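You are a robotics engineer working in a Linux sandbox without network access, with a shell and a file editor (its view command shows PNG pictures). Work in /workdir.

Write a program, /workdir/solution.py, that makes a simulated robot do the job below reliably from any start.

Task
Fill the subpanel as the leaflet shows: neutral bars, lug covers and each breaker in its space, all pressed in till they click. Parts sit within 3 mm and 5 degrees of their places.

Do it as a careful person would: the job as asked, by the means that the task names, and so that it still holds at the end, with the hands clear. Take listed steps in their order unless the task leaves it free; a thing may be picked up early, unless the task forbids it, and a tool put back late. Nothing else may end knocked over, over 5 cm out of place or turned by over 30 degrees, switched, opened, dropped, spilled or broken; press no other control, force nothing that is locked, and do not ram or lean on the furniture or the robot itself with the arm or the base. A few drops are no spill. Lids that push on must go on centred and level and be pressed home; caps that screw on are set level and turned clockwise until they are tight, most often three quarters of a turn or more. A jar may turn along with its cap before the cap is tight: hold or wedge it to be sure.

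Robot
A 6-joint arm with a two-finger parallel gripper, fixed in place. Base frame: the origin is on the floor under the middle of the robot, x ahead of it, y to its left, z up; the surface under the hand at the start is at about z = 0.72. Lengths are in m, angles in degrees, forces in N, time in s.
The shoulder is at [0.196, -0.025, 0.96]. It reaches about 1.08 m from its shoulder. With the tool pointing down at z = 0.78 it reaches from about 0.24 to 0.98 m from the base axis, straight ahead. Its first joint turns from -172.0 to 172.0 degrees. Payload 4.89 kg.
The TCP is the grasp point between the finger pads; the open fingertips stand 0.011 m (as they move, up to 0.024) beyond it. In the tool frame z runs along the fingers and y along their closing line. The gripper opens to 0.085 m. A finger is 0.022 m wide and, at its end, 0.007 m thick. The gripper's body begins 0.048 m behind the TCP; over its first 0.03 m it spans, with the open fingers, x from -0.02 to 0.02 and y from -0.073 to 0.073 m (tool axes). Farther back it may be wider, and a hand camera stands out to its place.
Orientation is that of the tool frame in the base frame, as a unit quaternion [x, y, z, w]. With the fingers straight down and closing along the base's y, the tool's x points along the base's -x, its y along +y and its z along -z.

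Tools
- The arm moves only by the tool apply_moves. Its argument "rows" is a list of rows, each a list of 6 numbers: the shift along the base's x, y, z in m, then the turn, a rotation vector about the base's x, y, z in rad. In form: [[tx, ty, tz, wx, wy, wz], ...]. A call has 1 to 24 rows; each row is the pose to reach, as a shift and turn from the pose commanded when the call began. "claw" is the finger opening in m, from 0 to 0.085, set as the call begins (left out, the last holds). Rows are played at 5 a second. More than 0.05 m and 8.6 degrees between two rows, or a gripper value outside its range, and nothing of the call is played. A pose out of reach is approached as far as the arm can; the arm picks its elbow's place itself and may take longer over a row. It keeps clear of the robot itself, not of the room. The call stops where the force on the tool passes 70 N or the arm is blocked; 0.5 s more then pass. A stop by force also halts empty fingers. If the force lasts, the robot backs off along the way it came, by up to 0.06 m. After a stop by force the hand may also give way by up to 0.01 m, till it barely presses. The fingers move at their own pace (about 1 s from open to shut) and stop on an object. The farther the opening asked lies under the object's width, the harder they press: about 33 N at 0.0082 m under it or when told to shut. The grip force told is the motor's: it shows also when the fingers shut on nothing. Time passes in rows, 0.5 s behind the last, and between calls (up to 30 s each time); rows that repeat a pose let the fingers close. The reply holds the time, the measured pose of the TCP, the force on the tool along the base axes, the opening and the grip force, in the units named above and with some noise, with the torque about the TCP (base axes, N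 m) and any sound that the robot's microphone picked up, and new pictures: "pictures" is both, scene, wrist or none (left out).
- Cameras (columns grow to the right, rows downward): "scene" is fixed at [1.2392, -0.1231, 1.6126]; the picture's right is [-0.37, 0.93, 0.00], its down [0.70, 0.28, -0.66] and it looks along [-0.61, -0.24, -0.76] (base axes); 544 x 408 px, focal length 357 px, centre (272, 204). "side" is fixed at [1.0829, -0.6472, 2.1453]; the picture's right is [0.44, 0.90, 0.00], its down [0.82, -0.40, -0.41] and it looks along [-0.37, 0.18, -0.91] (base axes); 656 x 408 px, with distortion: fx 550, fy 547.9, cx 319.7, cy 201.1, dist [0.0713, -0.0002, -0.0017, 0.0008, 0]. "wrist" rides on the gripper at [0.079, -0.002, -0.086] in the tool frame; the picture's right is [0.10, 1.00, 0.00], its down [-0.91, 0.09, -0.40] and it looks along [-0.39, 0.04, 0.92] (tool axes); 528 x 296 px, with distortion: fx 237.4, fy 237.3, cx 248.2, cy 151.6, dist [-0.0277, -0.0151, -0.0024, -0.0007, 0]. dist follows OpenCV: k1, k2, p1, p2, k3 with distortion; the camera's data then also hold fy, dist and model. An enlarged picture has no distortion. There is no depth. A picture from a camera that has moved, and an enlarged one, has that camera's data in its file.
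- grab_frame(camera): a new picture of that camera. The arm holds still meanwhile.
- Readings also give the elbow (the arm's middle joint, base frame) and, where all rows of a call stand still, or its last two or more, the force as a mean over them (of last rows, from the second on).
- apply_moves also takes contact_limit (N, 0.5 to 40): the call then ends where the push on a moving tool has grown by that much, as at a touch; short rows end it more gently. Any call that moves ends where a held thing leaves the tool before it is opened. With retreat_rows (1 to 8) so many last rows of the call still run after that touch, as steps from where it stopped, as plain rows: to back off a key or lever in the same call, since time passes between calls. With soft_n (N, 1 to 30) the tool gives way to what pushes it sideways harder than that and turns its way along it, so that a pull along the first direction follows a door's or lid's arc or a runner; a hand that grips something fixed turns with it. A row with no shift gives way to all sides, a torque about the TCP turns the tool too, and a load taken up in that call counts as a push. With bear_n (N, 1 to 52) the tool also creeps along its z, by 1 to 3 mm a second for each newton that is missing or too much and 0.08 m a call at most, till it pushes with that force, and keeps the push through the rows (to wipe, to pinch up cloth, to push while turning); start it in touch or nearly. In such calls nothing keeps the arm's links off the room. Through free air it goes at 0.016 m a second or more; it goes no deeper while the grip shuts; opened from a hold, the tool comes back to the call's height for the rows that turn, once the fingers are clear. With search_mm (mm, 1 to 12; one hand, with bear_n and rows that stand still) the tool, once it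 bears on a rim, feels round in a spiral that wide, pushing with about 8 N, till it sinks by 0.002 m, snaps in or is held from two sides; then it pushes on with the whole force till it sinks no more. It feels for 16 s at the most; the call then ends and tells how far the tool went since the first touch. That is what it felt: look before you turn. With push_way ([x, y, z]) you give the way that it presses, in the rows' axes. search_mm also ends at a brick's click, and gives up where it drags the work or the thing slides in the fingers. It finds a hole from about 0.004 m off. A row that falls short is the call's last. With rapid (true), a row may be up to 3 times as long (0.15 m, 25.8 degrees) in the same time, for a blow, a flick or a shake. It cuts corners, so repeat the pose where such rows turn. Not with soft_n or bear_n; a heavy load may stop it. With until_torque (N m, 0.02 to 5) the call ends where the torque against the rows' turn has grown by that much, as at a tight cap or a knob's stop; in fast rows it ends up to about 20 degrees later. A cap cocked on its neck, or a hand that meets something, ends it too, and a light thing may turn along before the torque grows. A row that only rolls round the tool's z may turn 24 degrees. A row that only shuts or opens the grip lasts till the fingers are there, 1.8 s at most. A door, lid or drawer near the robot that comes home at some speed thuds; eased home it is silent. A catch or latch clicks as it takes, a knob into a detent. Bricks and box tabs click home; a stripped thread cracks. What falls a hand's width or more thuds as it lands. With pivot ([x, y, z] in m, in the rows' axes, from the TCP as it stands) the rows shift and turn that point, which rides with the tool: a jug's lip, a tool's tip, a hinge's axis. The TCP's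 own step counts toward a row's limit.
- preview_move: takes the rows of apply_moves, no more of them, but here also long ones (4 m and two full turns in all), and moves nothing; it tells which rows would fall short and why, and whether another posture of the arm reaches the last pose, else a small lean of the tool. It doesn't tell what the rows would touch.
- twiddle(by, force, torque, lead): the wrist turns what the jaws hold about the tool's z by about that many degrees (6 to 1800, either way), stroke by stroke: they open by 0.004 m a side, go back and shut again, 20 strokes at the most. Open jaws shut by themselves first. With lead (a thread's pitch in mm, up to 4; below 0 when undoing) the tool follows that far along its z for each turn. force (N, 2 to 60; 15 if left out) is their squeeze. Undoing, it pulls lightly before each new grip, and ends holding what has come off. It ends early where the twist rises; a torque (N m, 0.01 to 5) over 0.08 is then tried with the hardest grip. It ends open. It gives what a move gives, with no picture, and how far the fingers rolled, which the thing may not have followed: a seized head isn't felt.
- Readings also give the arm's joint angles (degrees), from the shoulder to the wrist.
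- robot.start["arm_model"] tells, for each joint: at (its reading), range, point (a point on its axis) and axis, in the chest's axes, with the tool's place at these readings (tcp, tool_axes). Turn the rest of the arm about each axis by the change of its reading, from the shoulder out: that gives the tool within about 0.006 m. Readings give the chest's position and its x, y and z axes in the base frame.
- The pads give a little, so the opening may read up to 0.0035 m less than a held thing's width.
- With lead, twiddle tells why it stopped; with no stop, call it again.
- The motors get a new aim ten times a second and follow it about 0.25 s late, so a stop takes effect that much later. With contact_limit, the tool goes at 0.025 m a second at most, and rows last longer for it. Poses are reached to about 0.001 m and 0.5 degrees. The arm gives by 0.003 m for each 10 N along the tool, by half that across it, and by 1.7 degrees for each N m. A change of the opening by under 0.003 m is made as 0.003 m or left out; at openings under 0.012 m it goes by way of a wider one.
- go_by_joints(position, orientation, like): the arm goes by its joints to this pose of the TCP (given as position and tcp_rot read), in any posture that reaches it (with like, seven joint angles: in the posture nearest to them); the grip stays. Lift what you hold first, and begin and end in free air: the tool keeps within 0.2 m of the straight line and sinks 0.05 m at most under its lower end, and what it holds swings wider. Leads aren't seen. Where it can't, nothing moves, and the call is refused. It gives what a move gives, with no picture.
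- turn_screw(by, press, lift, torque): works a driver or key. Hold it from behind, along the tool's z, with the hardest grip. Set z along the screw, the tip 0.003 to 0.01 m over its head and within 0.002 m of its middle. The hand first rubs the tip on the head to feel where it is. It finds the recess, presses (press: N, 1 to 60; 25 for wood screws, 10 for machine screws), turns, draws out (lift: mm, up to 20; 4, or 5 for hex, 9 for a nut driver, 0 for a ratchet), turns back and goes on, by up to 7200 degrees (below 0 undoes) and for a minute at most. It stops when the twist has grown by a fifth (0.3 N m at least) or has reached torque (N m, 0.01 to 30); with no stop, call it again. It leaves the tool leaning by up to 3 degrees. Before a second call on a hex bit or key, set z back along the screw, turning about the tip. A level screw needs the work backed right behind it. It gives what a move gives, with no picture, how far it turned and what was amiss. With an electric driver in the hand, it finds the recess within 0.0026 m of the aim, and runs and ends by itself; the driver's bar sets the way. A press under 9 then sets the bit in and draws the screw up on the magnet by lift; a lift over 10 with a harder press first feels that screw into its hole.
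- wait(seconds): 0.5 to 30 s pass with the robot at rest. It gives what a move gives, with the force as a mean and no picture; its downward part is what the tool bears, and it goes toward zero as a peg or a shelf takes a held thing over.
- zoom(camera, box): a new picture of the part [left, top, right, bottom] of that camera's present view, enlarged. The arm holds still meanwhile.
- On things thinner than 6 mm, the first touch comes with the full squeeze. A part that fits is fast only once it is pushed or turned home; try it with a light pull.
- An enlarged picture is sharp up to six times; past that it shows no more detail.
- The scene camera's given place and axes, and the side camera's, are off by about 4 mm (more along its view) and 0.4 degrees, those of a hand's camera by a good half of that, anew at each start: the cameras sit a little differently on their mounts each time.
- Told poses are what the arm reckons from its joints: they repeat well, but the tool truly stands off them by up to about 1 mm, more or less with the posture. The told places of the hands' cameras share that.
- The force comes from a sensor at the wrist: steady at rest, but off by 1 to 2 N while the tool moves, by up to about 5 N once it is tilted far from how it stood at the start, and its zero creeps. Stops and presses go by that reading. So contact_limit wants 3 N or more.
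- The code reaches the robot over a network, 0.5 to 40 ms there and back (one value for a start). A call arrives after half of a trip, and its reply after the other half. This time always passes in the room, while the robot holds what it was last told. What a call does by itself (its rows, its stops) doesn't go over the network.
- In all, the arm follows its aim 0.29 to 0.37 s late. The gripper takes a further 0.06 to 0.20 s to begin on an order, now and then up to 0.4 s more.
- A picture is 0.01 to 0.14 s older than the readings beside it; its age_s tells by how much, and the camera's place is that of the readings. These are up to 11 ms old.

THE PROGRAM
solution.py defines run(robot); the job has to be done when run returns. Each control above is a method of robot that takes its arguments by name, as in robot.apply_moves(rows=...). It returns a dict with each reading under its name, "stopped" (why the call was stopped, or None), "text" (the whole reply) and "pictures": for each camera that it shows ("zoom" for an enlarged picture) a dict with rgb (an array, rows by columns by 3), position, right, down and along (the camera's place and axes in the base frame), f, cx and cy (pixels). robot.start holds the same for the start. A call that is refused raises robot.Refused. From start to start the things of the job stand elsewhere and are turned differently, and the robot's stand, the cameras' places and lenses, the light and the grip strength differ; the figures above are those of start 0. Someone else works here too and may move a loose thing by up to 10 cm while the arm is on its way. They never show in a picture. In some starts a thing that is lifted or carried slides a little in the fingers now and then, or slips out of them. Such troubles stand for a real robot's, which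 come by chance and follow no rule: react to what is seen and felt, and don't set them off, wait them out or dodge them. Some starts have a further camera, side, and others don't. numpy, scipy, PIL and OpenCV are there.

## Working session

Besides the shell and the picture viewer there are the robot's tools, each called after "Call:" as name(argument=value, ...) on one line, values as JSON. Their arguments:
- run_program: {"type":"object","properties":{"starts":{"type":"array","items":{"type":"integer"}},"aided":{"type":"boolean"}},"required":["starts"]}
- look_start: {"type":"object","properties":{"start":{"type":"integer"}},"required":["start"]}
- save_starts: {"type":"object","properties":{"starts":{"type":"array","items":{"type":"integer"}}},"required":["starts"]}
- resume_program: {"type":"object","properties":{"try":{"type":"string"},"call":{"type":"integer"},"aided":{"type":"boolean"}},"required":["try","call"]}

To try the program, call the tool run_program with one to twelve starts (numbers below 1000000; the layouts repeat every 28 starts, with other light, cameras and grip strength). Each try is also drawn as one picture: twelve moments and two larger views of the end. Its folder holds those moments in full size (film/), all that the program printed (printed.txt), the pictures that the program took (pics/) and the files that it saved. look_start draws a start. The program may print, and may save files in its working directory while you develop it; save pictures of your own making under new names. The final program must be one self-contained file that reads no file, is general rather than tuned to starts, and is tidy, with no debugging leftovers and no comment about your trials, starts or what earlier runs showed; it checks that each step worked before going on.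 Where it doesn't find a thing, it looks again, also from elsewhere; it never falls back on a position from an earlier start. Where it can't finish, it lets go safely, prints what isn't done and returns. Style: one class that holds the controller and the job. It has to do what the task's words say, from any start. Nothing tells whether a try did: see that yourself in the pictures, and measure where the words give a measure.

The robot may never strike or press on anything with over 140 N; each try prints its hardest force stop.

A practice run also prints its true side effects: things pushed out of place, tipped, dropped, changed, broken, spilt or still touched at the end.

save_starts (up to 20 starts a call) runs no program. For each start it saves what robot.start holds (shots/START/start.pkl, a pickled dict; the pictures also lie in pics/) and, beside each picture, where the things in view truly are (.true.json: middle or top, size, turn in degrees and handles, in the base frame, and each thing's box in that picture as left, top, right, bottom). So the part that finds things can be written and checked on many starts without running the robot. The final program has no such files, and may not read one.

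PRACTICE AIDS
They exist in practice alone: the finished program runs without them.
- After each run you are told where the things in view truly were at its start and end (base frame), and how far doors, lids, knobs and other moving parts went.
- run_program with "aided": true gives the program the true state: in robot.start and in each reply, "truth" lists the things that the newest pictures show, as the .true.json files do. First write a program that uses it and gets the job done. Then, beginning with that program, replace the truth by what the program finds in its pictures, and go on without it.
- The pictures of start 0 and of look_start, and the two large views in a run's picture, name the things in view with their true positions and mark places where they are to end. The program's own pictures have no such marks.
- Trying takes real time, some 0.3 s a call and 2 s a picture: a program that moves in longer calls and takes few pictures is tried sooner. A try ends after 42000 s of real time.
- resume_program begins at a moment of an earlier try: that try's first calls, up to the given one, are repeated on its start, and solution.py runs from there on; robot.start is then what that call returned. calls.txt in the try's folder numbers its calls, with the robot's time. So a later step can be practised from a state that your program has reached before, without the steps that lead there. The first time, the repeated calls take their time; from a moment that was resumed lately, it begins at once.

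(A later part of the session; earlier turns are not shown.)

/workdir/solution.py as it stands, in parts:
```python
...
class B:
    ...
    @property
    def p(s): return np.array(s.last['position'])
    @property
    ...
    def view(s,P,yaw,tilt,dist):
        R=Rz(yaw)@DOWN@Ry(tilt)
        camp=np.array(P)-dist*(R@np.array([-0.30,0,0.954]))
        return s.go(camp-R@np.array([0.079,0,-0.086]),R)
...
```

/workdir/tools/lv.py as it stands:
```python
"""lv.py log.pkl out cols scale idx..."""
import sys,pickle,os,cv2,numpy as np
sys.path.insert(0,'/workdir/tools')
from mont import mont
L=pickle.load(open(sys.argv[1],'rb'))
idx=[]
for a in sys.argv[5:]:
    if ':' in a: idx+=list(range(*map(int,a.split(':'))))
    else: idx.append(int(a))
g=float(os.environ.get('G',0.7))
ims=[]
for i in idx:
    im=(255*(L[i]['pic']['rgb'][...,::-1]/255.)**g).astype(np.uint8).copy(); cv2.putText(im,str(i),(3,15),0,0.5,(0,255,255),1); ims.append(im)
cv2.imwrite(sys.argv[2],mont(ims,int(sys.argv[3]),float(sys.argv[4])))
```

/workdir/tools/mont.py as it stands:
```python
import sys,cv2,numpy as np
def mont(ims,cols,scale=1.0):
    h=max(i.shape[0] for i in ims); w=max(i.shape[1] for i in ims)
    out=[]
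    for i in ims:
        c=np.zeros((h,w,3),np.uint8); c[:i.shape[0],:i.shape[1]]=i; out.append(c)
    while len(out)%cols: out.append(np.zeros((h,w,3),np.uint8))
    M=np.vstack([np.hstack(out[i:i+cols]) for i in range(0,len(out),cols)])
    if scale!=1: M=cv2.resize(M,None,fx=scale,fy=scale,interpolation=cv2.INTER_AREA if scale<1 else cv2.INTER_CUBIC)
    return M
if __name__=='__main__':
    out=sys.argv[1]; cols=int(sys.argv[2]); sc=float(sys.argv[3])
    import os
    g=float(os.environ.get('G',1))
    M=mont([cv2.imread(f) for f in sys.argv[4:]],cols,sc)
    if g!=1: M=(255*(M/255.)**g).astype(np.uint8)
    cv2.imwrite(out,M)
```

```bash
cd /workdir && cat runs/006_start0/printed.txt | cut -c1-260; G=0.6 python3 tools/lv.py runs/006_start0/log.pkl view/a.png 3 0.9 0:12
```

```text
down p [-434.1   84.5   30.8] F [-0.4  0.5  1.1] M [-0.07 -0.04  0.02] 0.0451 0.1 []
grip p [-433.9   84.5   30.8] F [-0.3  0.1  1.2] M [-0.03 -0.05  0.02] 0.0259 33.1 []
lift p [-433.6   84.3  130.5] F [-0.6  0.4  0.4] M [-0.06 -0.08  0.01] 0.0259 32.2 []
over p [-134.9   84.9   91.7] F [-0.5  1.1  0.6] M [-0.16 -0.08  0.01] 0.0259 33.0 []
goal [-135.1   85.    69.1]
STOP stopped in row 13: the force on the tool changed by as much as was asked; the commanded pose now lies on the row's line, as far along as the tool got
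touch p [-135.4   84.5   71. ] F [-0.3  0.2  1.8] M [-0.06 -0.04  0.02] 0.0259 32.4 ["stopped in row 13: the force on the tool changed by as much as was asked; the commanded pose now lies on the row's line, as far along as the tool got"]
push p [-135.4   84.6   70.9] F [-0.1  1.1  5.4] M [-0.02 -0.03  0.01] 0.0259 32.2 []
push p [-135.3   84.7   70.8] F [-0.6  0.1  9.5] M [-0.06 -0.05  0.02] 0.0259 33.5 []
push p [-135.3   84.8   69.6] F [ 0.3  3.9 12.4] M [-0.1  -0.03 -0.01] 0.0259 32.9 ['heard: snap']
push p [-135.3   84.8   69.6] F [ 1.3  4.3 17.1] M [-0.04 -0.03  0.01] 0.0259 33.1 []
push p [-135.3   84.8   69.6] F [ 1.6  5.5 21.2] M [-0.04 -0.09  0.  ] 0.0259 32.7 []
push p [-135.3   84.8   69.6] F [ 2.   6.8 25.8] M [-0.01 -0.06 -0.01] 0.0259 32.4 []
push p [-135.3   84.8   69.5] F [ 2.5  7.6 30.4] M [ 0.11 -0.05  0.01] 0.0259 33.3 []
push p [-135.4   84.7   69.5] F [ 3.2  8.6 35.1] M [ 0.19 -0.04  0.  ] 0.0259 32.8 []
push p [-135.4   84.7   69.4] F [ 3.4  9.6 39.7] M [ 0.26 -0.08  0.  ] 0.0259 32.6 []
push p [-135.9   84.6   64.8] F [ 2.1  8.5 34.4] M [ 0.16 -0.09  0.  ] 0.0259 32.8 []
push p [-135.9   84.6   64.8] F [-0.5  8.8 37.6] M [ 0.19 -0.1   0.03] 0.0259 32.5 []
push p [-135.7   84.8   62.6] F [ 1.3  7.4 36.9] M [ 0.21 -0.15  0.04] 0.0259 32.5 []
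push p [-135.8   84.6   62.6] F [-0.2  9.5 42. ] M [ 0.73 -0.18  0.11] 0.0259 32.2 []
push p [-135.9   84.4   62.7] F [ 6.5 19.1 52.8] M [-0.31 -0.22  0.06] 0.0259 33.1 ['heard: pop']
{}
ease p [-135.9   84.4   62.6] F [-2.1  0.6  9.3] M [ 0.02 -0.2   0.06] 0.0259 33.1 []
pull p [-135.8   84.4   62.6] F [-1.1  0.8  6. ] M [-0.18 -0.12  0.  ] 0.0259 33.2 []
ease p [-135.8   84.4   62.6] F [-0.9  2.5 10.6] M [-0.3  -0.17 -0.02] 0.0259 33.1 []
down p [272.8  -0.8  63.9] F [-0.7  0.5  0.7] M [-0.07 -0.11  0.03] 0.0624 0.1 []
grip p [272.8  -0.8  64.1] F [0.3 1.5 3.1] M [-0.18  0.07  0.01] 0.0424 32.7 []
lift p [273.4  -0.4 163.8] F [-0.5  0.5 -2.2] M [-0.09 -0.07 -0.01] 0.0424 32.6 []
over p [-147.4    0.7  101.6] F [-0.   0.6 -1.1] M [-0.09  0.02  0.02] 0.0424 32.4 []
goal [-147.1    0.    86.2]
STOP stopped in row 9: the force on the tool changed by as much as was asked; the commanded pose now lies on the row's line, as far along as the tool got
touch p [-146.8    0.2   90.5] F [-0.7 -0.4 -1.5] M [ 0.05 -0.05 -0.09] 0.0424 32.3 ["stopped in row 9: the force on the tool changed by as much as was asked; the commanded pose now lies on the row's line, as far along as the tool got"]
push p [-146.9    0.2   90.5] F [-0.4  0.5  3.1] M [-0.02 -0.05 -0.11] 0.0424 32.2 []
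push p [-146.8    0.3   90.4] F [-0.3  1.6  7.6] M [ 0.02 -0.09 -0.06] 0.0424 31.8 []
push p [-147.1    0.2   90. ] F [-0.1  2.1  9.7] M [ 0.05 -0.11 -0.03] 0.0424 32.3 []
push p [-1.471e+02  1.000e-01  8.680e+01] F [-0.3  1.9  8.1] M [-0.   -0.08  0.01] 0.0424 32.4 []
push p [-147.1    0.2   86.3] F [ 0.2  3.1 11.6] M [ 0.  -0.1  0. ] 0.0424 32.8 ['heard: snap']
push p [-1.472e+02  1.000e-01  8.520e+01] F [-0.3  3.7 15.4] M [ 0.65 -0.34  0.11] 0.0424 32.6 []
push p [-1.472e+02  1.000e-01  8.500e+01] F [-0.1  4.2 17.3] M [ 0.6  -0.35  0.1 ] 0.0424 32.7 []
push p [-1.472e+02  1.000e-01  8.480e+01] F [ 1.2  6.1 20.6] M [ 0.03 -0.02  0.05] 0.0424 32.3 []
push p [-1.472e+02  1.000e-01  8.460e+01] F [ 1.3  6.8 24.4] M [ 0.08 -0.07  0.06] 0.0424 32.1 []
push p [-1.472e+02  1.000e-01  8.450e+01] F [ 1.6  7.8 28.4] M [ 0.11 -0.08  0.07] 0.0424 32.5 []
push p [-1.472e+02  1.000e-01  8.450e+01] F [ 1.8  8.9 32.6] M [ 0.2  -0.25  0.08] 0.0424 32.8 []
push p [-1.472e+02  1.000e-01  8.450e+01] F [ 2.2  9.5 36.2] M [ 0.21 -0.14  0.06] 0.0424 33.0 []
push p [-1.473e+02 -1.000e-01  8.390e+01] F [ 2.8 10.2 39.1] M [ 0.27 -0.13  0.05] 0.0424 32.7 []
push p [-147.4   -0.2   83.9] F [ 3.2 10.7 40.4] M [-0.01  0.07 -0.01] 0.0424 33.1 []
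{}
ease p [-147.4   -0.5   83.9] F [ 1.7  3.5 20.3] M [ 1.29 -0.17 -0.11] 0.0424 33.3 []
pull p [-147.4   -0.5   83.9] F [-0.8  0.1  9.6] M [-0.84  0.19  0.04] 0.0424 32.4 []
ease p [-147.5   -0.7   83.9] F [-0.1  3.6 18.6] M [-0.06 -0.14  0.1 ] 0.0424 33.3 []
down p [-342.8    1.    64.1] F [-0.4  0.3  0.6] M [-0.08 -0.08  0.02] 0.0621 0.0 []
grip p [-342.4    0.6   64.1] F [-0.4  0.8  0.2] M [-0.1  -0.08  0.02] 0.0424 32.6 []
STOP stopped in row 5: the held thing left the tool; the commanded pose is now the measured one
lift p [-342.5    0.4  163.1] F [-0.7 -0.1  0.1] M [ 0.01 -0.09 -0.01] 0.0149 1.0 ['stopped in row 5: the held thing left the tool; the commanded pose is now the measured one']
over p [-204.5    1.5  162.6] F [ 0.5 -0.2  0. ] M [ 0.01  0.07 -0.01] 0.0 26.7 ['out of reach, approached as far as the arm can: row 1 (row 1: joint 6 at its end (1 is at the shoulder); short by 0.01 m and 7.0 degrees)']
goal [-110.3    0.    86.2]
touch p [-206.2    3.2  159.6] F [-0.5 -0.5  0.5] M [ 0.06 -0.06  0.03] 0.0 27.0 ['out of reach, approached as far as the arm can: row 2 (row 2: joint 6 at its end (1 is at the shoulder); short by 0.004 m and 2.0 degrees)']
push p [-206.2    3.4  156.8] F [ 0.  -0.5  1.1] M [0.06 0.01 0.03] 0.0 26.2 []
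push p [-206.2    3.5  154.8] F [-0.1  0.1  0.3] M [-0.02  0.01  0.02] 0.0 26.6 []
push p [-206.4    3.3  152.7] F [-0.4  0.3  0.9] M [-0.05 -0.04  0.03] 0.0 26.6 []
push p [-206.4    3.3  150.4] F [-0.4  0.3  0.8] M [-0.05 -0.05  0.02] 0.0 27.1 []
push p [-206.4    3.4  148.6] F [-0.5  0.3  0.8] M [-0.04 -0.06  0.01] 0.0 26.6 []
push p [-206.6    3.3  146.6] F [-0.2  0.6  0.6] M [-0.07 -0.04  0.  ] 0.0 25.9 []
push p [-206.5    3.5  144.8] F [-0.1  0.2  0.9] M [-0.03  0.    0.01] 0.0 26.6 []
push p [-206.6    3.5  142.4] F [-0.6  0.4  0.6] M [-0.06 -0.05  0.03] 0.0 26.9 []
push p [-206.6    3.5  140.8] F [-0.3  0.   0.6] M [-0.   -0.03  0.02] 0.0 26.4 []
push p [-206.4    3.5  138.9] F [0.2 0.7 0.7] M [-0.12  0.05  0.02] 0.0 26.2 []
push p [-206.4    3.3  137.2] F [0.1 0.5 0.9] M [-0.08  0.01  0.  ] 0.0 26.6 []
push p [-206.5    3.4  134.8] F [0.2 0.5 0.9] M [-0.08  0.04  0.03] 0.0 26.7 []
push p [-206.3    3.6  132.9] F [-1.   0.2  0.3] M [-0.05 -0.13  0.01] 0.0 26.3 []
push p [-206.6    3.5  131. ] F [-0.9  0.6  0.7] M [-0.09 -0.11  0.01] 0.0 26.3 []
{}
ease p [-206.6    3.5  131.1] F [-1.2  0.3  0.7] M [-0.05 -0.16  0.01] 0.0 26.5 []
pull p [-206.5    3.5  133. ] F [-0.5  0.6  0.3] M [-0.11 -0.07  0.  ] 0.0 26.3 []
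ease p [-206.6    3.3  130.9] F [-0.2  0.5  0.8] M [-0.06 -0.04 -0.01] 0.0 26.4 []
down p [-260.8 -108.7   64. ] F [ 0.2 -0.5 -0.1] M [0.04 0.03 0.01] 0.0621 0.1 []
grip p [-260.9 -108.9   64.1] F [-0.7  0.4  0. ] M [-0.1  -0.1   0.01] 0.0424 31.9 []
lift p [-261.1 -108.9  163.5] F [-0.9  0.  -0.1] M [-0.02 -0.13 -0.01] 0.0424 32.1 []
over p [-162.   -43.3  163.8] F [-0.8  0.   0.1] M [-0.02 -0.1   0.02] 0.0424 32.1 ['out of reach, approached as far as the arm can: row 1 (row 1: joint 6 at its end (1 is at the shoulder); short by 0.008 m and 7.0 degrees)']
goal [-84.8   1.   86.2]
touch p [-164.6  -39.   160. ] F [-1.1  0.6 -0.4] M [-0.09 -0.15  0.01] 0.0424 32.0 ['out of reach, approached as far as the arm can: row 2 (row 2: joint 6 at its end (1 is at the shoulder); short by 0.004 m and 2.0 degrees)']
push p [-164.7  -39.1  157.7] F [-0.7  0.7  0.1] M [-0.12 -0.09  0.01] 0.0424 31.7 []
push p [-164.4  -39.1  155.7] F [-0.9  0.6 -0.3] M [-0.11 -0.1   0.  ] 0.0424 31.8 []
push p [-164.5  -39.2  153.5] F [-0.7  0.4  0.4] M [-0.07 -0.07  0.01] 0.0424 32.3 []
push p [-164.3  -38.9  151.6] F [-0.9  0.2  0.2] M [-0.03 -0.11  0.02] 0.0424 31.8 []
push p [-164.5  -39.2  149.5] F [-0.5  0.5  0.4] M [-0.07 -0.07  0.01] 0.0424 32.7 []
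push p [-164.4  -39.1  147.4] F [-0.3  0.4  0.8] M [-0.06 -0.04  0.  ] 0.0424 32.1 []
push p [-164.6  -38.9  145.4] F [-0.1  0.   0.9] M [-0.01 -0.01  0.01] 0.0424 31.8 []
push p [-164.7  -38.9  143.7] F [-0.9 -0.1  0.2] M [ 0.01 -0.12  0.02] 0.0424 32.3 []
push p [-164.8  -39.   141.7] F [-0.5 -0.2  0.4] M [ 0.03 -0.07  0.02] 0.0424 32.0 []
push p [-164.7  -39.1  139.6] F [-0.8  0.2  0.4] M [-0.03 -0.1   0.01] 0.0424 32.1 []
push p [-164.7  -39.1  137.6] F [-0.1  0.7 -0.2] M [-0.1  -0.02  0.01] 0.0424 31.7 []
push p [-164.5  -39.2  135.4] F [-0.5  1.   0.1] M [-0.14 -0.08  0.02] 0.0424 31.9 []
push p [-164.4  -39.   134.1] F [-0.2  0.5  1. ] M [-0.08 -0.05  0.03] 0.0424 32.3 []
push p [-163.7  -39.4  133.5] F [1.7 0.6 3.5] M [-0.07 -0.04  0.03] 0.0424 32.4 []
{}
ease p [-163.8  -39.2  133.6] F [ 2.2 -0.   3.3] M [-0.16 -0.08  0.07] 0.0424 32.3 []
pull p [-165.   -38.7  134.4] F [-0.   0.6 -0.3] M [-0.1   0.01  0.02] 0.0424 32.2 []
ease p [-164.5  -38.9  134. ] F [1.2 0.6 2.4] M [-0.1  -0.03  0.03] 0.0424 32.4 []
```

View /workdir/view/a.png

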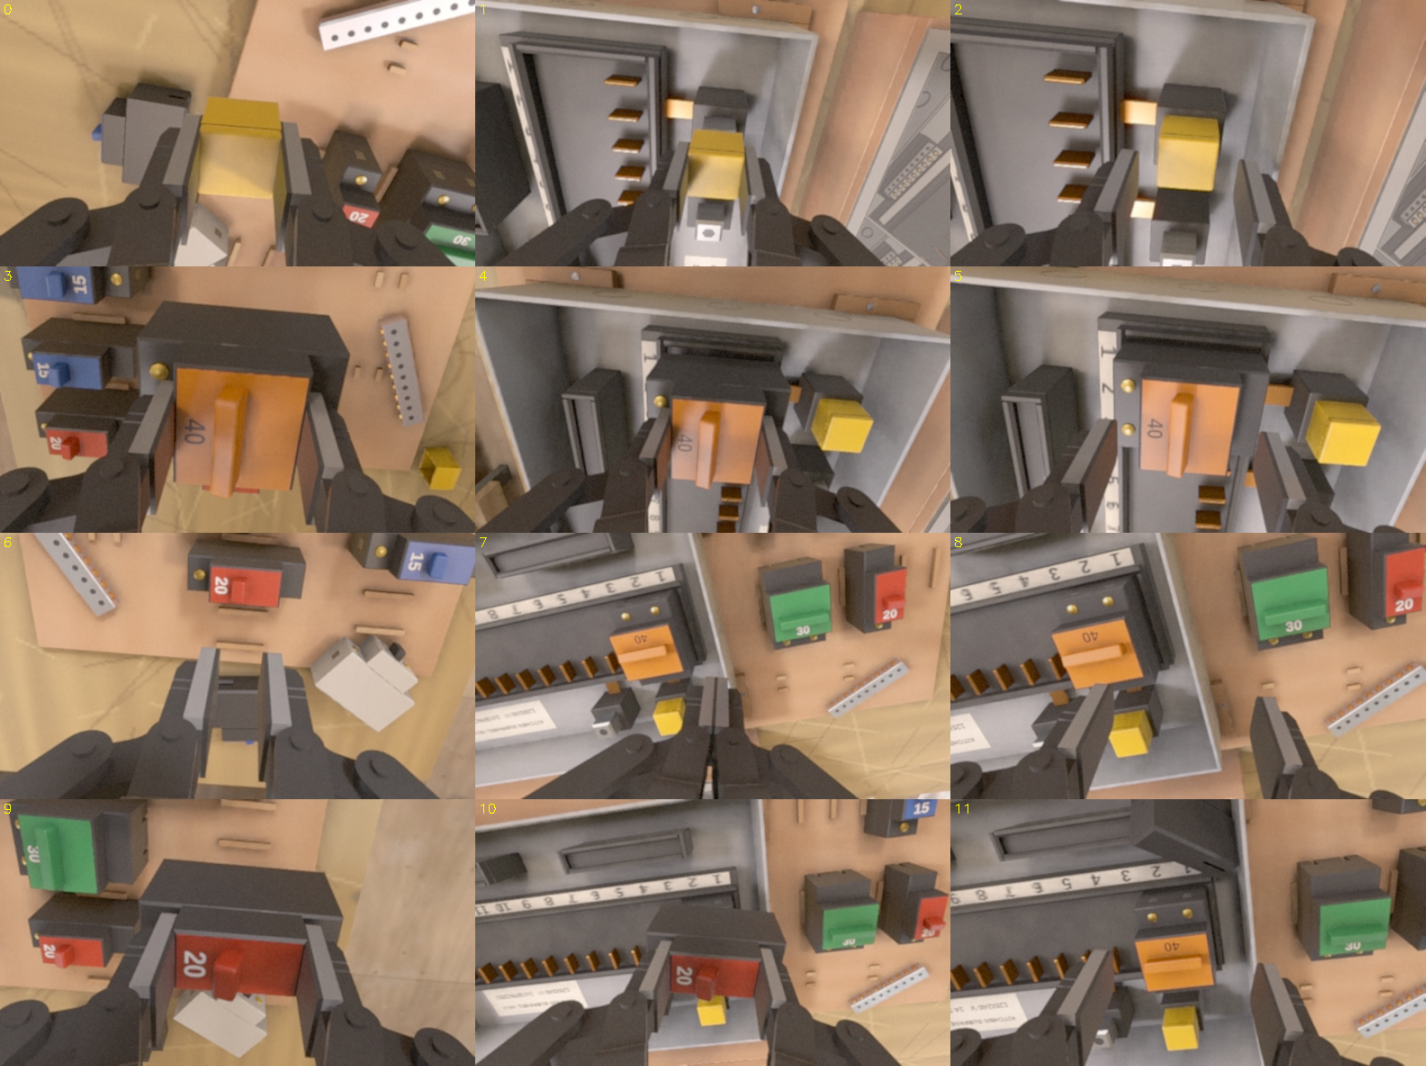

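```bash
cd /workdir
cat > dev/1_geom.py <<'E'
"""Fills the subpanel as its leaflet shows.

The panel and the parts are found by fitting box models to the edges and colours of several
pictures. A part that does not stand upright is turned up by setting it down and gripping it anew.
Each part is measured in the hand, lowered into its seat and pressed until it clicks.

Poses are 4 x 4 matrices in the base frame, in metres. The tables of measures are in millimetres.
"""
import itertools
from types import SimpleNamespace as Record

import cv2
import numpy as np
from scipy.spatial.transform import Rotation

MM = 0.001
X, Y, Z = np.eye(3)


# ---------------------------------------------------------------- geometry

def frame(rotation=np.eye(3), place=np.zeros(3)):
    """One pose, or a stack of poses, from rotations and places."""
    rotation, place = np.asarray(rotation, float), np.asarray(place, float)
    pose = np.zeros(np.broadcast_shapes(rotation.shape[:-2], place.shape[:-1]) + (4, 4))
    pose[..., :3, :3], pose[..., :3, 3], pose[..., 3, 3] = rotation, place, 1
    return pose


def shift(place):
    return frame(place=place)


def spin(vector):
    """Rotation matrices from rotation vectors."""
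    return Rotation.from_rotvec(vector).as_matrix()


def turn(axis, degrees):
    return spin(np.multiply.outer(np.radians(degrees), axis))


def spin_of(rotation):
    return Rotation.from_matrix(rotation).as_rotvec()


def angle_between(a, b):
    """The angle in degrees between the orientations of two poses."""
    trace = np.sum(a[..., :3, :3] * b[..., :3, :3], axis=(-1, -2))
    return np.degrees(np.arccos(np.clip((trace - 1) / 2, -1, 1)))


def length(vectors):
    return np.linalg.norm(vectors, axis=-1)


def unit(vectors):
    return vectors / np.maximum(length(vectors), 1e-12)[..., None]


def inverse(pose):
    return np.linalg.inv(pose)


def apply(pose, points):
    """Points carried by a pose; a stack of poses gives a stack of point sets."""
    points = np.asarray(points, float)
    if points.ndim == 1:
        return pose[..., :3, :3] @ points + pose[..., :3, 3]
    return points @ np.swapaxes(pose[..., :3, :3], -1, -2) + pose[..., None, :3, 3]


def swing(a, b):
    """The least rotation that takes the direction a to the direction b."""
    axis = np.cross(a, b)
    return spin(unit(axis) * np.arctan2(length(axis), a @ b))


def nudged(pose, step, pivot):
    """The pose after a shift step[:3] and a turn step[3:] about the pivot."""
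    rotation = spin(step[..., 3:6])
    return frame(rotation, pivot + step[..., :3] - rotation @ pivot) @ pose


def corners(box):
    """The eight corners of a box given as rows of (low, high)."""
    return np.array(list(itertools.product(*box)))


def inside(points, boxes):
    points = points[:, None]
    return ((points > boxes[:, :, 0]) & (points < boxes[:, :, 1])).all(2).any(1)


def hidden(points, eye, boxes, skin=0.4 * MM):
    """Which of the points have one of the boxes between them and the eye."""
    boxes = boxes[(np.diff(boxes)[..., 0] > 2 * skin).all(1)]
    ray = eye - points
    ray = 1 / np.where(abs(ray) < 1e-9, 1e-9, ray)
    enter, leave = 0.0, 1.0
    for axis in range(3):
        a = (boxes[:, axis, 0] + skin - points[:, axis, None]) * ray[:, axis, None]
        b = (boxes[:, axis, 1] - skin - points[:, axis, None]) * ray[:, axis, None]
        enter, leave = np.maximum(enter, np.minimum(a, b)), np.minimum(leave, np.maximum(a, b))
    return (enter < leave).any(1)
E
cat > dev/2_shapes.py <<'E'


# ---------------------------------------------------------------- shapes
# The panel's frame lies on the board under its middle: x along the row of spaces, y to the leaflet.

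PITCH, SPACES = 25.4, 14
PAN_TOP, BOARD_THICKNESS = 23.0, 15.0
LUGS = ((-140, 88, 40), (-65, 88, 40))
HOLDERS = ((-90, -92, 45), (90, -92, 45))
POLES = {"red": 1, "blue": 1, "white": 1, "orange": 2, "green": 2}


def block(x, y, half_x, half_y, low, high, colour=None):
    return ((x - half_x, x + half_x), (y - half_y, y + half_y), (low, high)), colour


def panel_design():
    blocks = [block(0, 0, 210.4, 128.2, 0, 5, "steel"), block(0, 0, 183.3, 44, 5, PAN_TOP, "black"),
              block(0, -51, 183.3, 7, 5, PAN_TOP, "black"),
              block(105, 89.1, 65.2, 23.2, 5, 5.2, "white"),
              block(0, -51.15, 178.1, 6.25, PAN_TOP, PAN_TOP + 0.15, "white")]
    for side in (-1, 1):
        blocks += [block(side * 209.1, 0, 1.3, 128.2, 5, 69.6, "steel"),
                   block(0, side * 126.9, 210.4, 1.3, 5, 69.6, "steel"),
                   block(side * 180.65, 0, 2.65, 44, PAN_TOP, 33.2, "black"),
                   block(0, side * 41.35, 183.3, 2.65, PAN_TOP, 33.2, "black")]
        for x, y, z in HOLDERS:
            blocks += [block(x + side * 52.3, y, 2.2, 10.7, z, 50.6, "black"),
                       block(x, y + side * 8.45, 54.5, 2.25, z, 50.6, "black")]
    blocks += [block(x, y, 54.5, 10.7, 5, z, "black") for x, y, z in HOLDERS]
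    blocks += [block(x, y, 17.6, 17.6, 5, 39.8, "black") for x, y, _ in LUGS]
    blocks += [block(x, y, 10.1, 10.1, 39.8, 56.3, "steel") for x, y, _ in LUGS]
    blocks += [block((k - 6.5) * PITCH, 23.1, 1.4, 9.8, PAN_TOP, 35, "brass") for k in range(SPACES)]
    return blocks, [((x, y, 58.8), Z, 4.25, "black") for x, y, _ in LUGS]


def breaker_design(colour):
    poles, case = POLES[colour], "white" if colour == "white" else "black"
    half = poles * PITCH / 2 - 0.3
    blocks = [block(0, 0, half, 38, 0, 41.6, case), block(0, 0, half, 22, 41.6, 57.3, case),
              block(0, -4, half - 5.9, 3.6, 57.3, 67, "black" if colour == "white" else colour),
              block(0, 0, half, 22, 57.3, 57.5, colour)]
    dots = [(((k - (poles - 1) / 2) * PITCH, -30, 43.4), Z, 3.6, "brass") for k in range(poles)]
    if colour == "white":
        dots.append(((0, 12.5, 58.2), Z, 3.3, "yellow"))
    return blocks, dots


def bar_design():
    along = 10.5 * np.arange(-4, 5)
    holes = [((x, side * 6.05, 11), side * Y, 2.1, "black") for x in along for side in (-1, 1)]
    return [block(0, 0, 50, 6, 0, 18, "steel")], holes + [((x, 0, 19.6), Z, 2.7, "brass") for x in along]


def cover_design():
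    walls = [block(side * 12, 0, 1.5, 13.5, 0, 19, "yellow") for side in (-1, 1)]
    walls += [block(0, side * 12, 13.5, 1.5, 0, 19, "yellow") for side in (-1, 1)]
    return walls + [block(0, 0, 13.5, 13.5, 19, 23, "yellow")], []


def spaced(low, high, step):
    count = max(1, round((high - low) / step))
    return low + (np.arange(count) + 0.5) * (high - low) / count


def creases(boxes, step):
    """Points and directions along the edges of a body made of boxes; a thin box is a print on it."""
    points, ways = [], []
    solids = boxes[(np.diff(boxes)[..., 0] > 1).all(1)]
    for box, axis in itertools.product(boxes, range(3)):
        thin = box[2, 1] - box[2, 0] < 1
        if thin and axis == 2:
            continue
        spans = [box[0], box[1], box[2, 1:] if thin else box[2]]
        spans[axis] = spaced(*box[axis], step)
        line = np.array(list(itertools.product(*spans)))
        a, b = np.delete(np.eye(3), axis, 0) * 0.5
        filled = sum(inside(line + i * a + j * b, solids).astype(int) for i in (-1, 1) for j in (-1, 1))
        line = line[filled == 2 if thin else filled % 2 == 1]
        points.append(line)
        ways.append(np.tile(np.eye(3)[axis], (len(line), 1)))
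    return np.vstack(points), np.vstack(ways)


def faces(boxes, colours, step):
    """Points on the outer faces of a body made of boxes, with their normals and colours."""
    points, normals, paints = [], [], []
    for (box, colour), axis, side in itertools.product(zip(boxes, colours), range(3), (0, 1)):
        if box[2, 1] - box[2, 0] < 1 and (axis, side) != (2, 1):
            continue
        spans = [spaced(*span, step) for span in box]
        spans[axis] = box[axis, side:side + 1]
        normal = np.eye(3)[axis] * (2 * side - 1)
        grid = np.array(list(itertools.product(*spans)))
        grid = grid[~inside(grid + 0.1 * normal, boxes)]
        points += list(grid)
        normals += [normal] * len(grid)
        paints += [colour] * len(grid)
    return np.array(points), np.array(normals), np.array(paints)


def make_shape(kind, scale):
    """The model of a thing: its boxes, points on its edges and coloured points on its faces."""
    designs = {"panel": panel_design, "bar": bar_design, "cover": cover_design}
    blocks, dots = designs[kind]() if kind in designs else breaker_design(kind)
    step = {"panel": 6.0, "bar": 2.5, "cover": 2.0}.get(kind, 3.0)
    boxes = np.array([box for box, _ in blocks], float)
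    edges, ways = creases(boxes, step)
    skin, normals, paints = faces(boxes, [colour for _, colour in blocks], 2 * step)
    for centre, normal, radius, colour in dots:
        spokes = turn(normal, np.arange(0, 360, 60)) @ X
        edges, ways = np.vstack([edges, centre + radius * spokes]), np.vstack([ways, np.cross(normal, spokes)])
        bare = length(skin - centre) > radius + 1.2
        skin, normals = np.vstack([skin[bare], centre]), np.vstack([normals[bare], normal])
        paints = np.append(paints[bare], colour)
    size = scale * MM
    bounds = size * np.stack([boxes[:, :, 0].min(0), boxes[:, :, 1].max(0)], 1)
    return Record(kind=kind, size=size, boxes=boxes * size, bounds=bounds, centre=bounds.mean(1),
                  edges=edges * size, ways=ways, skin=skin * size, normals=normals, paints=paints)
E
cat > dev/3_vision.py <<'E'


# ---------------------------------------------------------------- pictures

def make_view(picture, tool=None):
    """A picture without distortion, with its camera's pose and the maps that the fitting uses."""
    rgb = np.asarray(picture["rgb"], np.float32)
    axes = np.array([picture["right"], picture["down"], picture["along"]]).T
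    return Record(rgb=rgb, log=np.log(cv2.GaussianBlur(rgb, (0, 0), 0.7) + 25),
                  pose=frame(spin(spin_of(axes)), picture["position"]), tool=tool, f=picture["f"],
                  centre=np.array([picture["cx"], picture["cy"]]) - 0.5,
                  extent=np.array(rgb.shape[1::-1]), blinds=[], maps={})


def project(view, points):
    local = (points - view.pose[:3, 3]) @ view.pose[:3, :3]
    return view.centre + view.f * local[..., :2] / np.maximum(local[..., 2:], 0.01)


def in_picture(view, pixels, border=3):
    return ((pixels > border) & (pixels < view.extent - 1 - border)).all(-1)


def pixels_per_metre(view, point):
    return view.f / max((point - view.pose[:3, 3]) @ view.pose[:3, 2], 0.05)


def sample(image, pixels):
    grid = np.asarray(pixels, np.float32).reshape(-1, pixels.shape[-2], 2)
    values = cv2.remap(image, grid, None, cv2.INTER_LINEAR, borderMode=cv2.BORDER_REPLICATE)
    return values.reshape(pixels.shape[:-1] + image.shape[2:])


def plane_grid(pose, xs, ys, height=0.0):
    """The points of a grid on a plane of the pose, by rows of y."""
    x, y = np.meshgrid(xs, ys)
    return apply(pose, np.stack([x, y, np.full_like(x, height)], -1))


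def in_sight(view, points, others=()):
    """Which points lie in the picture, with neither the hand nor another body in front of them."""
    seen, eye = in_picture(view, project(view, points)), view.pose[:3, 3]
    if not seen.any():
        return seen
    middle = points[seen].mean(0)
    reach, ray = length(points[seen] - middle).max(), eye - middle
    for pose, boxes in itertools.chain(view.blinds, others):
        offsets = apply(pose, boxes.mean(2)) - middle
        along = np.clip(offsets @ ray / (ray @ ray), 0, 1)
        near = length(offsets - along[:, None] * ray) < reach + length(np.diff(boxes)[..., 0]) / 2
        if near.any():
            back = inverse(pose)
            seen[seen] = ~hidden(apply(back, points[seen]), apply(back, eye), boxes[near])
    return seen


def seen_edges(view, shape, pose, others=()):
    eye = apply(inverse(pose), view.pose[:3, 3])
    seen = in_sight(view, apply(pose, shape.edges), others)
    seen &= abs(np.sum(unit(eye - shape.edges) * shape.ways, 1)) < 0.96
    seen[seen] = ~hidden(shape.edges[seen], eye, shape.boxes, 0.15 * MM)
    return np.flatnonzero(seen)


def seen_skin(view, shape, pose, others=()):
    eye = apply(inverse(pose), view.pose[:3, 3])
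    seen = np.sum(unit(eye - shape.skin) * shape.normals, 1) > 0.25
    seen[seen] = in_sight(view, apply(pose, shape.skin[seen]), others)
    seen[seen] = ~hidden(shape.skin[seen], eye, shape.boxes, 0.15 * MM)
    return np.flatnonzero(seen)


def edge_pixels(view, shape, pose, chosen):
    """The chosen edge points in the base frame and in the picture, and the edges' normals there."""
    points = apply(pose, shape.edges[chosen])
    pixels = project(view, points)
    along = unit(project(view, points + MM * shape.ways[chosen] @ pose[:3, :3].T) - pixels)
    return points, pixels, along[:, ::-1] * [1, -1]


def nearest_edges(view, pixels, normals, reach):
    """How far along each normal the likeliest edge lies, in pixels, and how clear it is (0 to 1)."""
    steps = np.arange(-reach - 1.5, reach + 1.6, 0.5)
    line = pixels[:, None] + steps[:, None] * normals[:, None]
    aside = (normals[:, ::-1] * [1.5, -1.5])[:, None]
    profile = (sample(view.log, line - aside) + sample(view.log, line) + sample(view.log, line + aside)) / 3
    slope = length(profile[:, 2:] - profile[:, :-2])
    before, at, after, steps = slope[:, :-2], slope[:, 1:-1], slope[:, 2:], steps[2:-2]
    merit = ((at >= before) & (at > after)) * np.sqrt(np.minimum(at, 0.2)) * np.exp(-(steps / reach) ** 2)
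    best = np.arange(len(pixels)), merit.argmax(1)
    bend = np.minimum(before[best] - 2 * at[best] + after[best], -1e-6)
    offsets = steps[best[1]] + np.clip(0.25 * (before[best] - after[best]) / bend, -0.5, 0.5)
    return offsets, (merit[best] > 0) * np.clip((at[best] - 0.02) / 0.08, 0, 1)


def find_panel(view, shape, height, area):
    """The best match of the panel's light and dark pattern within an area, and its correlation."""
    cell, half = 4 * MM, 70
    xs, ys = (np.arange(low - half * cell, high + half * cell, cell) for low, high in area)
    level = height + PAN_TOP * shape.size
    pixels = project(view, plane_grid(np.eye(4), xs, ys, level))
    middle = np.array([xs.mean(), ys.mean(), level])
    grey = cv2.GaussianBlur(view.log[..., 2], (0, 0), max(0.5, 0.6 * cell * pixels_per_metre(view, middle)))
    flat = sample(grey, pixels)
    shades = np.select([shape.paints == "white", shape.paints == "steel"], [1.0, 0.6], 0.0)
    best = (-1.0, None)
    for yaws in (np.arange(0, 360, 4.0), np.arange(-4, 4.1, 1.0)):
        if best[1] is not None:
            middle, yaws = best[1][:3, 3], yaws + np.degrees(spin_of(best[1][:3, :3])[2])
        ray = view.pose[:3, 3] - middle
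        for rotation in turn(Z, yaws):
            facing = shape.normals @ rotation.T @ unit(ray)
            seen = facing > 0.05
            seen[seen] = ~hidden(shape.skin[seen], ray @ rotation, shape.boxes)
            points = shape.skin[seen] @ rotation.T
            spots = points[:, :2] - np.outer(points[:, 2] + height - level, ray[:2] / ray[2])
            bins = [(np.arange(-half, half + 2) - 0.5) * cell] * 2
            weight, shade = (cv2.GaussianBlur(np.histogram2d(*spots.T[::-1], bins, weights=w)[0], (0, 0), 1.2)
                             .astype(np.float32) for w in (facing[seen], (facing * shades)[seen]))
            match = cv2.matchTemplate(flat, shade / np.maximum(weight, 1e-6), cv2.TM_CCOEFF_NORMED,
                                      mask=(weight > 0.04).astype(np.float32))
            match = np.nan_to_num(match, posinf=0, neginf=0) * in_picture(view, pixels[half:-half, half:-half], 20)
            row, column = np.unravel_index(match.argmax(), match.shape)
            if match[row, column] > best[0]:
                best = match[row, column], frame(rotation, [xs[column + half], ys[row + half], height])
    return best
E
cat > dev/build.py <<'E'
"""build.py [dev|final|lib] [extra files]"""
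import sys,glob
mode=sys.argv[1]
src=''.join(open(f).read() for f in sorted(glob.glob('/workdir/dev/[1-9]*_*.py')))
open('/workdir/dev/lib.py','w').write(src)
if mode=='dev': src+='\n\n'+open('/workdir/dev/rec.py').read()+''.join('\n'+open(f).read() for f in sys.argv[2:])
if mode!='lib': open('/workdir/solution.py','w').write(src)
E
cat > tools/truth.py <<'E'
import json,numpy as np
def truth(s):
    T={}
    for c in ['side','scene','wrist']:
        try: th=json.load(open(f'/workdir/shots/{s}/pics/000_{c}.true.json'))['things']
        except FileNotFoundError: continue
        for t in th: T[(t['name'],tuple(t['centre']))]=dict(t,kind={'neutral':'bar','yellow':'cover'}.get(t['name'].split()[0],t['name'].split()[0]))
    return list(T.values())
E
python3 dev/build.py lib; cat > /tmp/d.py <<'E'
import sys,pickle,time; sys.path[:0]=['dev','tools']
from lib import *
from truth import truth
np.set_printoptions(precision=3,suppress=True)
sh=make_shape('panel',.97); print(len(sh.edges),len(sh.skin)); out={}
for s in range(28):
    d=pickle.load(open(f'shots/{s}/start.pkl','rb')); t=time.time()
    sc,T=find_panel(make_view(d['pictures']['scene']),sh,.735,((0.1,1.0),(-.9,.9)))
    tr=truth(s); ys=[t['yaw']%180 for t in tr if t['kind'] in POLES and t['tilt']==0]
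    z=np.median([t['foot_top_z'][0] for t in tr if t['tilt']==0]); k=[t['size'][0]*10 for t in tr if t['kind']=='bar'][0]
    out[s]=(T,z,k)
    print(s,round(sc,2),T[:2,3],round(np.degrees(spin_of(T[:3,:3])[2])),np.median(ys),'robot in panel',apply(inverse(T),[.06,0,0])[:2],z,round(k,2),round(time.time()-t,1))
pickle.dump(out,open('tools/coarse.pkl','wb'))
E
python3 /tmp/d.py
```

```text
3040 3725
0 0.81 [ 0.644 -0.416] 51 51.0 robot in panel [-0.044  0.716] 0.734 0.96 2.3
1 0.64 [ 0.996 -0.128] 128 41.0 robot in panel [0.677 0.659] 0.737 1.0 2.2
2 0.79 [ 0.456 -0.556] 39 39.0 robot in panel [0.042 0.681] 0.734 0.99 2.2
3 0.72 [ 0.564 -0.364] 50 50.0 robot in panel [-0.045  0.62 ] 0.727 0.99 2.2
4 0.79 [ 0.568 -0.328] 51 51.0 robot in panel [-0.065  0.601] 0.731 0.98 2.2
5 0.8 [ 0.508 -0.416] 48 49.0 robot in panel [0.009 0.611] 0.738 0.95 2.2
6 0.84 [ 0.52 -0.52] 47 47.0 robot in panel [0.067 0.691] 0.735 0.99 2.2
7 0.76 [ 0.552 -0.352] 49 50.0 robot in panel [-0.057  0.602] 0.725 0.96 2.2
8 0.68 [0.156 0.864] -108 50.0 robot in panel [0.851 0.176] 0.74 0.93 2.2
9 0.8 [ 0.488 -0.412] 50 51.0 robot in panel [0.04  0.593] 0.735 0.94 2.2
10 0.8 [ 0.612 -0.448] 50 50.0 robot in panel [-0.012  0.711] 0.742 0.99 2.2
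11 0.79 [ 0.444 -0.468] 43 43.0 robot in panel [0.038 0.604] 0.726 0.96 2.3
12 0.61 [ 0.984 -0.14 ] 132 41.0 robot in panel [0.722 0.593] 0.744 0.99 2.3
13 0.82 [ 0.508 -0.404] 51 51.0 robot in panel [0.032 0.602] 0.725 0.95 2.2
14 0.68 [ 0.508 -0.58 ] 38 38.0 robot in panel [0.004 0.733] 0.739 0.93 2.2
15 0.79 [ 0.528 -0.408] 46 46.0 robot in panel [-0.032  0.62 ] 0.739 0.95 2.2
16 0.68 [0.3   0.628] 112 40.0 robot in panel [-0.492  0.458] 0.728 0.92 2.1
17 0.84 [ 0.612 -0.448] 48 49.0 robot in panel [-0.036  0.71 ] 0.73 0.96 2.1
18 0.68 [ 0.512 -0.448] 45 44.0 robot in panel [-0.003  0.636] 0.73 0.97 2.2
19 0.76 [ 0.492 -0.524] 39 39.0 robot in panel [-0.006  0.679] 0.744 0.95 2.2
20 0.81 [ 0.46  -0.464] 43 43.0 robot in panel [0.024 0.612] 0.73 1.0 2.2
21 0.7 [ 0.608 -0.36 ] 49 49.0 robot in panel [-0.088  0.65 ] 0.733 0.93 2.2
22 0.65 [ 0.972 -0.06 ] 136 45.0 robot in panel [0.698 0.59 ] 0.741 0.99 2.2
23 0.8 [ 0.392 -0.54 ] 40 40.0 robot in panel [0.093 0.627] 0.738 0.94 2.2
24 0.85 [ 0.456 -0.52 ] 43 43.0 robot in panel [0.065 0.65 ] 0.743 0.99 2.3
25 0.76 [ 0.64  -0.432] 50 50.0 robot in panel [-0.042  0.722] 0.735 0.97 2.3
26 0.72 [ 0.632 -0.364] 51 52.0 robot in panel [-0.077  0.674] 0.741 0.99 2.3
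27 0.83 [ 0.584 -0.388] 47 47.0 robot in panel [-0.074  0.648] 0.731 0.97 2.3
```

```bash
cd /workdir && python3 - <<'E'
s=open('dev/3_vision.py').read()
i=s.index('def find_panel')
s=s[:i]+'''def edge_field(image):
    """The edges of a picture as vectors at twice their normals' angle; a clear edge has length 1."""
    sharp = image - cv2.GaussianBlur(image, (0, 0), 3)
    gx, gy = (cv2.Sobel(sharp, cv2.CV_32F, *order) / 8 for order in ((1, 0), (0, 1)))
    xx, yy, xy = (cv2.transform(product, np.ones((1, 3))) for product in (gx * gx, gy * gy, gx * gy))
    power = xx + yy
    return np.dstack([xx - yy, 2 * xy]) / (cv2.dilate(power, np.ones((5, 5))) + 0.03 ** 2)[..., None]


def doubled(normals):
    return np.stack([normals[..., 0] ** 2 - normals[..., 1] ** 2, 2 * normals[..., 0] * normals[..., 1]], -1)


def splat(spots, values, half, blur):
    """A square stencil that holds the values at the spots, which are given in cells from its middle."""
    bins = [np.arange(-half, half + 2) - 0.5] * 2
    stencil = np.histogram2d(spots[:, 1], spots[:, 0], bins, weights=values)[0]
    return cv2.GaussianBlur(stencil.astype(np.float32), (0, 0), blur)


def find_panel(view, shape, height, area):
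    """The best match of the panel's shades and edges within an area: its merit and its pose."""
    cell, half = 4 * MM, 70
    xs, ys = (np.arange(low - half * cell, high + half * cell, cell) for low, high in area)
    level = height + PAN_TOP * shape.size
    pixels = project(view, plane_grid(np.eye(4), xs, ys, level))
    eye, ahead = view.pose[:3, 3], view.pose[:3, 2]
    middle = eye + ahead * (level - eye[2]) / ahead[2]
    middle[:2] = np.clip(middle[:2], *np.transpose(area))
    flat = sample(cv2.GaussianBlur(view.log, (0, 0), 0.35 * cell * pixels_per_metre(view, middle)), pixels)
    grey, field = flat[..., 2].copy(), edge_field(flat) * in_picture(view, pixels)[..., None]
    usable = in_picture(view, pixels[half:-half, half:-half], 20)
    shades = np.select([shape.paints == "white", shape.paints == "steel"], [1.0, 0.6], 0.0)
    best = (-1.0, None)
    for yaws in (np.arange(0, 360, 3.0), np.arange(-3, 3.1, 0.5)):
        if best[1] is not None:
            middle, yaws = best[1][:3, 3], yaws + np.degrees(spin_of(best[1][:3, :3])[2])
        ray = eye - middle

        def cast(points):
            return (points[:, :2] - np.outer(points[:, 2], ray[:2] / ray[2])) / cell

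        for rotation in turn(Z, yaws):
            pose, far = frame(rotation, (height - level) * Z), ray @ rotation
            facing = np.maximum(shape.normals @ unit(far), 0) * ~hidden(shape.skin, far, shape.boxes)
            weight, shade = (splat(cast(apply(pose, shape.skin)), w, half, 1.2) for w in (facing, facing * shades))
            match = cv2.matchTemplate(grey, shade / np.maximum(weight, 1e-6), cv2.TM_CCOEFF_NORMED,
                                      mask=(weight > 0.04).astype(np.float32))
            seen = ~hidden(shape.edges, far, shape.boxes)
            ways = -doubled(unit(cast(shape.ways[seen] @ rotation.T))) / seen.sum()
            lines = np.dstack([splat(cast(apply(pose, shape.edges[seen])), w, half, 0.8) for w in ways.T])
            match = np.clip(np.nan_to_num(match), 0, 1) * cv2.matchTemplate(field, lines, cv2.TM_CCORR) * usable
            row, column = np.unravel_index(match.argmax(), match.shape)
            if match[row, column] > best[0]:
                best = match[row, column], frame(rotation, [xs[column + half], ys[row + half], height])
    return best
'''
open('dev/3_vision.py','w').write(s)
E
python3 dev/build.py lib; python3 /tmp/d.py | cut -c1-42 | paste - - 
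```

```text
3040 3725	0 0.17 [ 0.648 -0.412] 51 51.0 robot in pa
1 0.14 [ 0.508 -0.516] 40 41.0 robot in pa	2 0.15 [ 0.46  -0.552] 39 39.0 robot in pa
3 0.13 [ 0.564 -0.364] 50 50.0 robot in pa	4 0.16 [ 0.572 -0.324] 51 51.0 robot in pa
5 0.17 [ 0.508 -0.416] 49 49.0 robot in pa	6 0.16 [ 0.52 -0.52] 47 47.0 robot in pane
7 0.17 [ 0.552 -0.352] 49 50.0 robot in pa	8 0.15 [ 0.596 -0.34 ] 49 50.0 robot in pa
9 0.17 [ 0.484 -0.412] 50 51.0 robot in pa	10 0.14 [ 0.616 -0.444] 50 50.0 robot in p
11 0.16 [ 0.444 -0.468] 43 43.0 robot in p	12 0.15 [ 0.504 -0.54 ] 42 41.0 robot in p
13 0.2 [ 0.508 -0.404] 52 51.0 robot in pa	14 0.15 [ 0.504 -0.58 ] 38 38.0 robot in p
15 0.18 [ 0.528 -0.408] 46 46.0 robot in p	16 0.12 [0.608 0.896] 81 40.0 robot in pan
17 0.19 [ 0.612 -0.448] 48 49.0 robot in p	18 0.15 [ 0.512 -0.448] 45 44.0 robot in p
19 0.15 [ 0.492 -0.524] 39 39.0 robot in p	20 0.17 [ 0.46  -0.464] 43 43.0 robot in p
21 0.16 [ 0.604 -0.364] 49 49.0 robot in p	22 0.15 [ 0.508 -0.456] 45 45.0 robot in p
23 0.17 [ 0.388 -0.544] 40 40.0 robot in p	24 0.16 [ 0.456 -0.52 ] 43 43.0 robot in p
25 0.16 [ 0.64  -0.432] 50 50.0 robot in p	26 0.15 [ 0.632 -0.36 ] 52 52.0 robot in p
27 0.19 [ 0.584 -0.384] 47 47.0 robot in p	
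```

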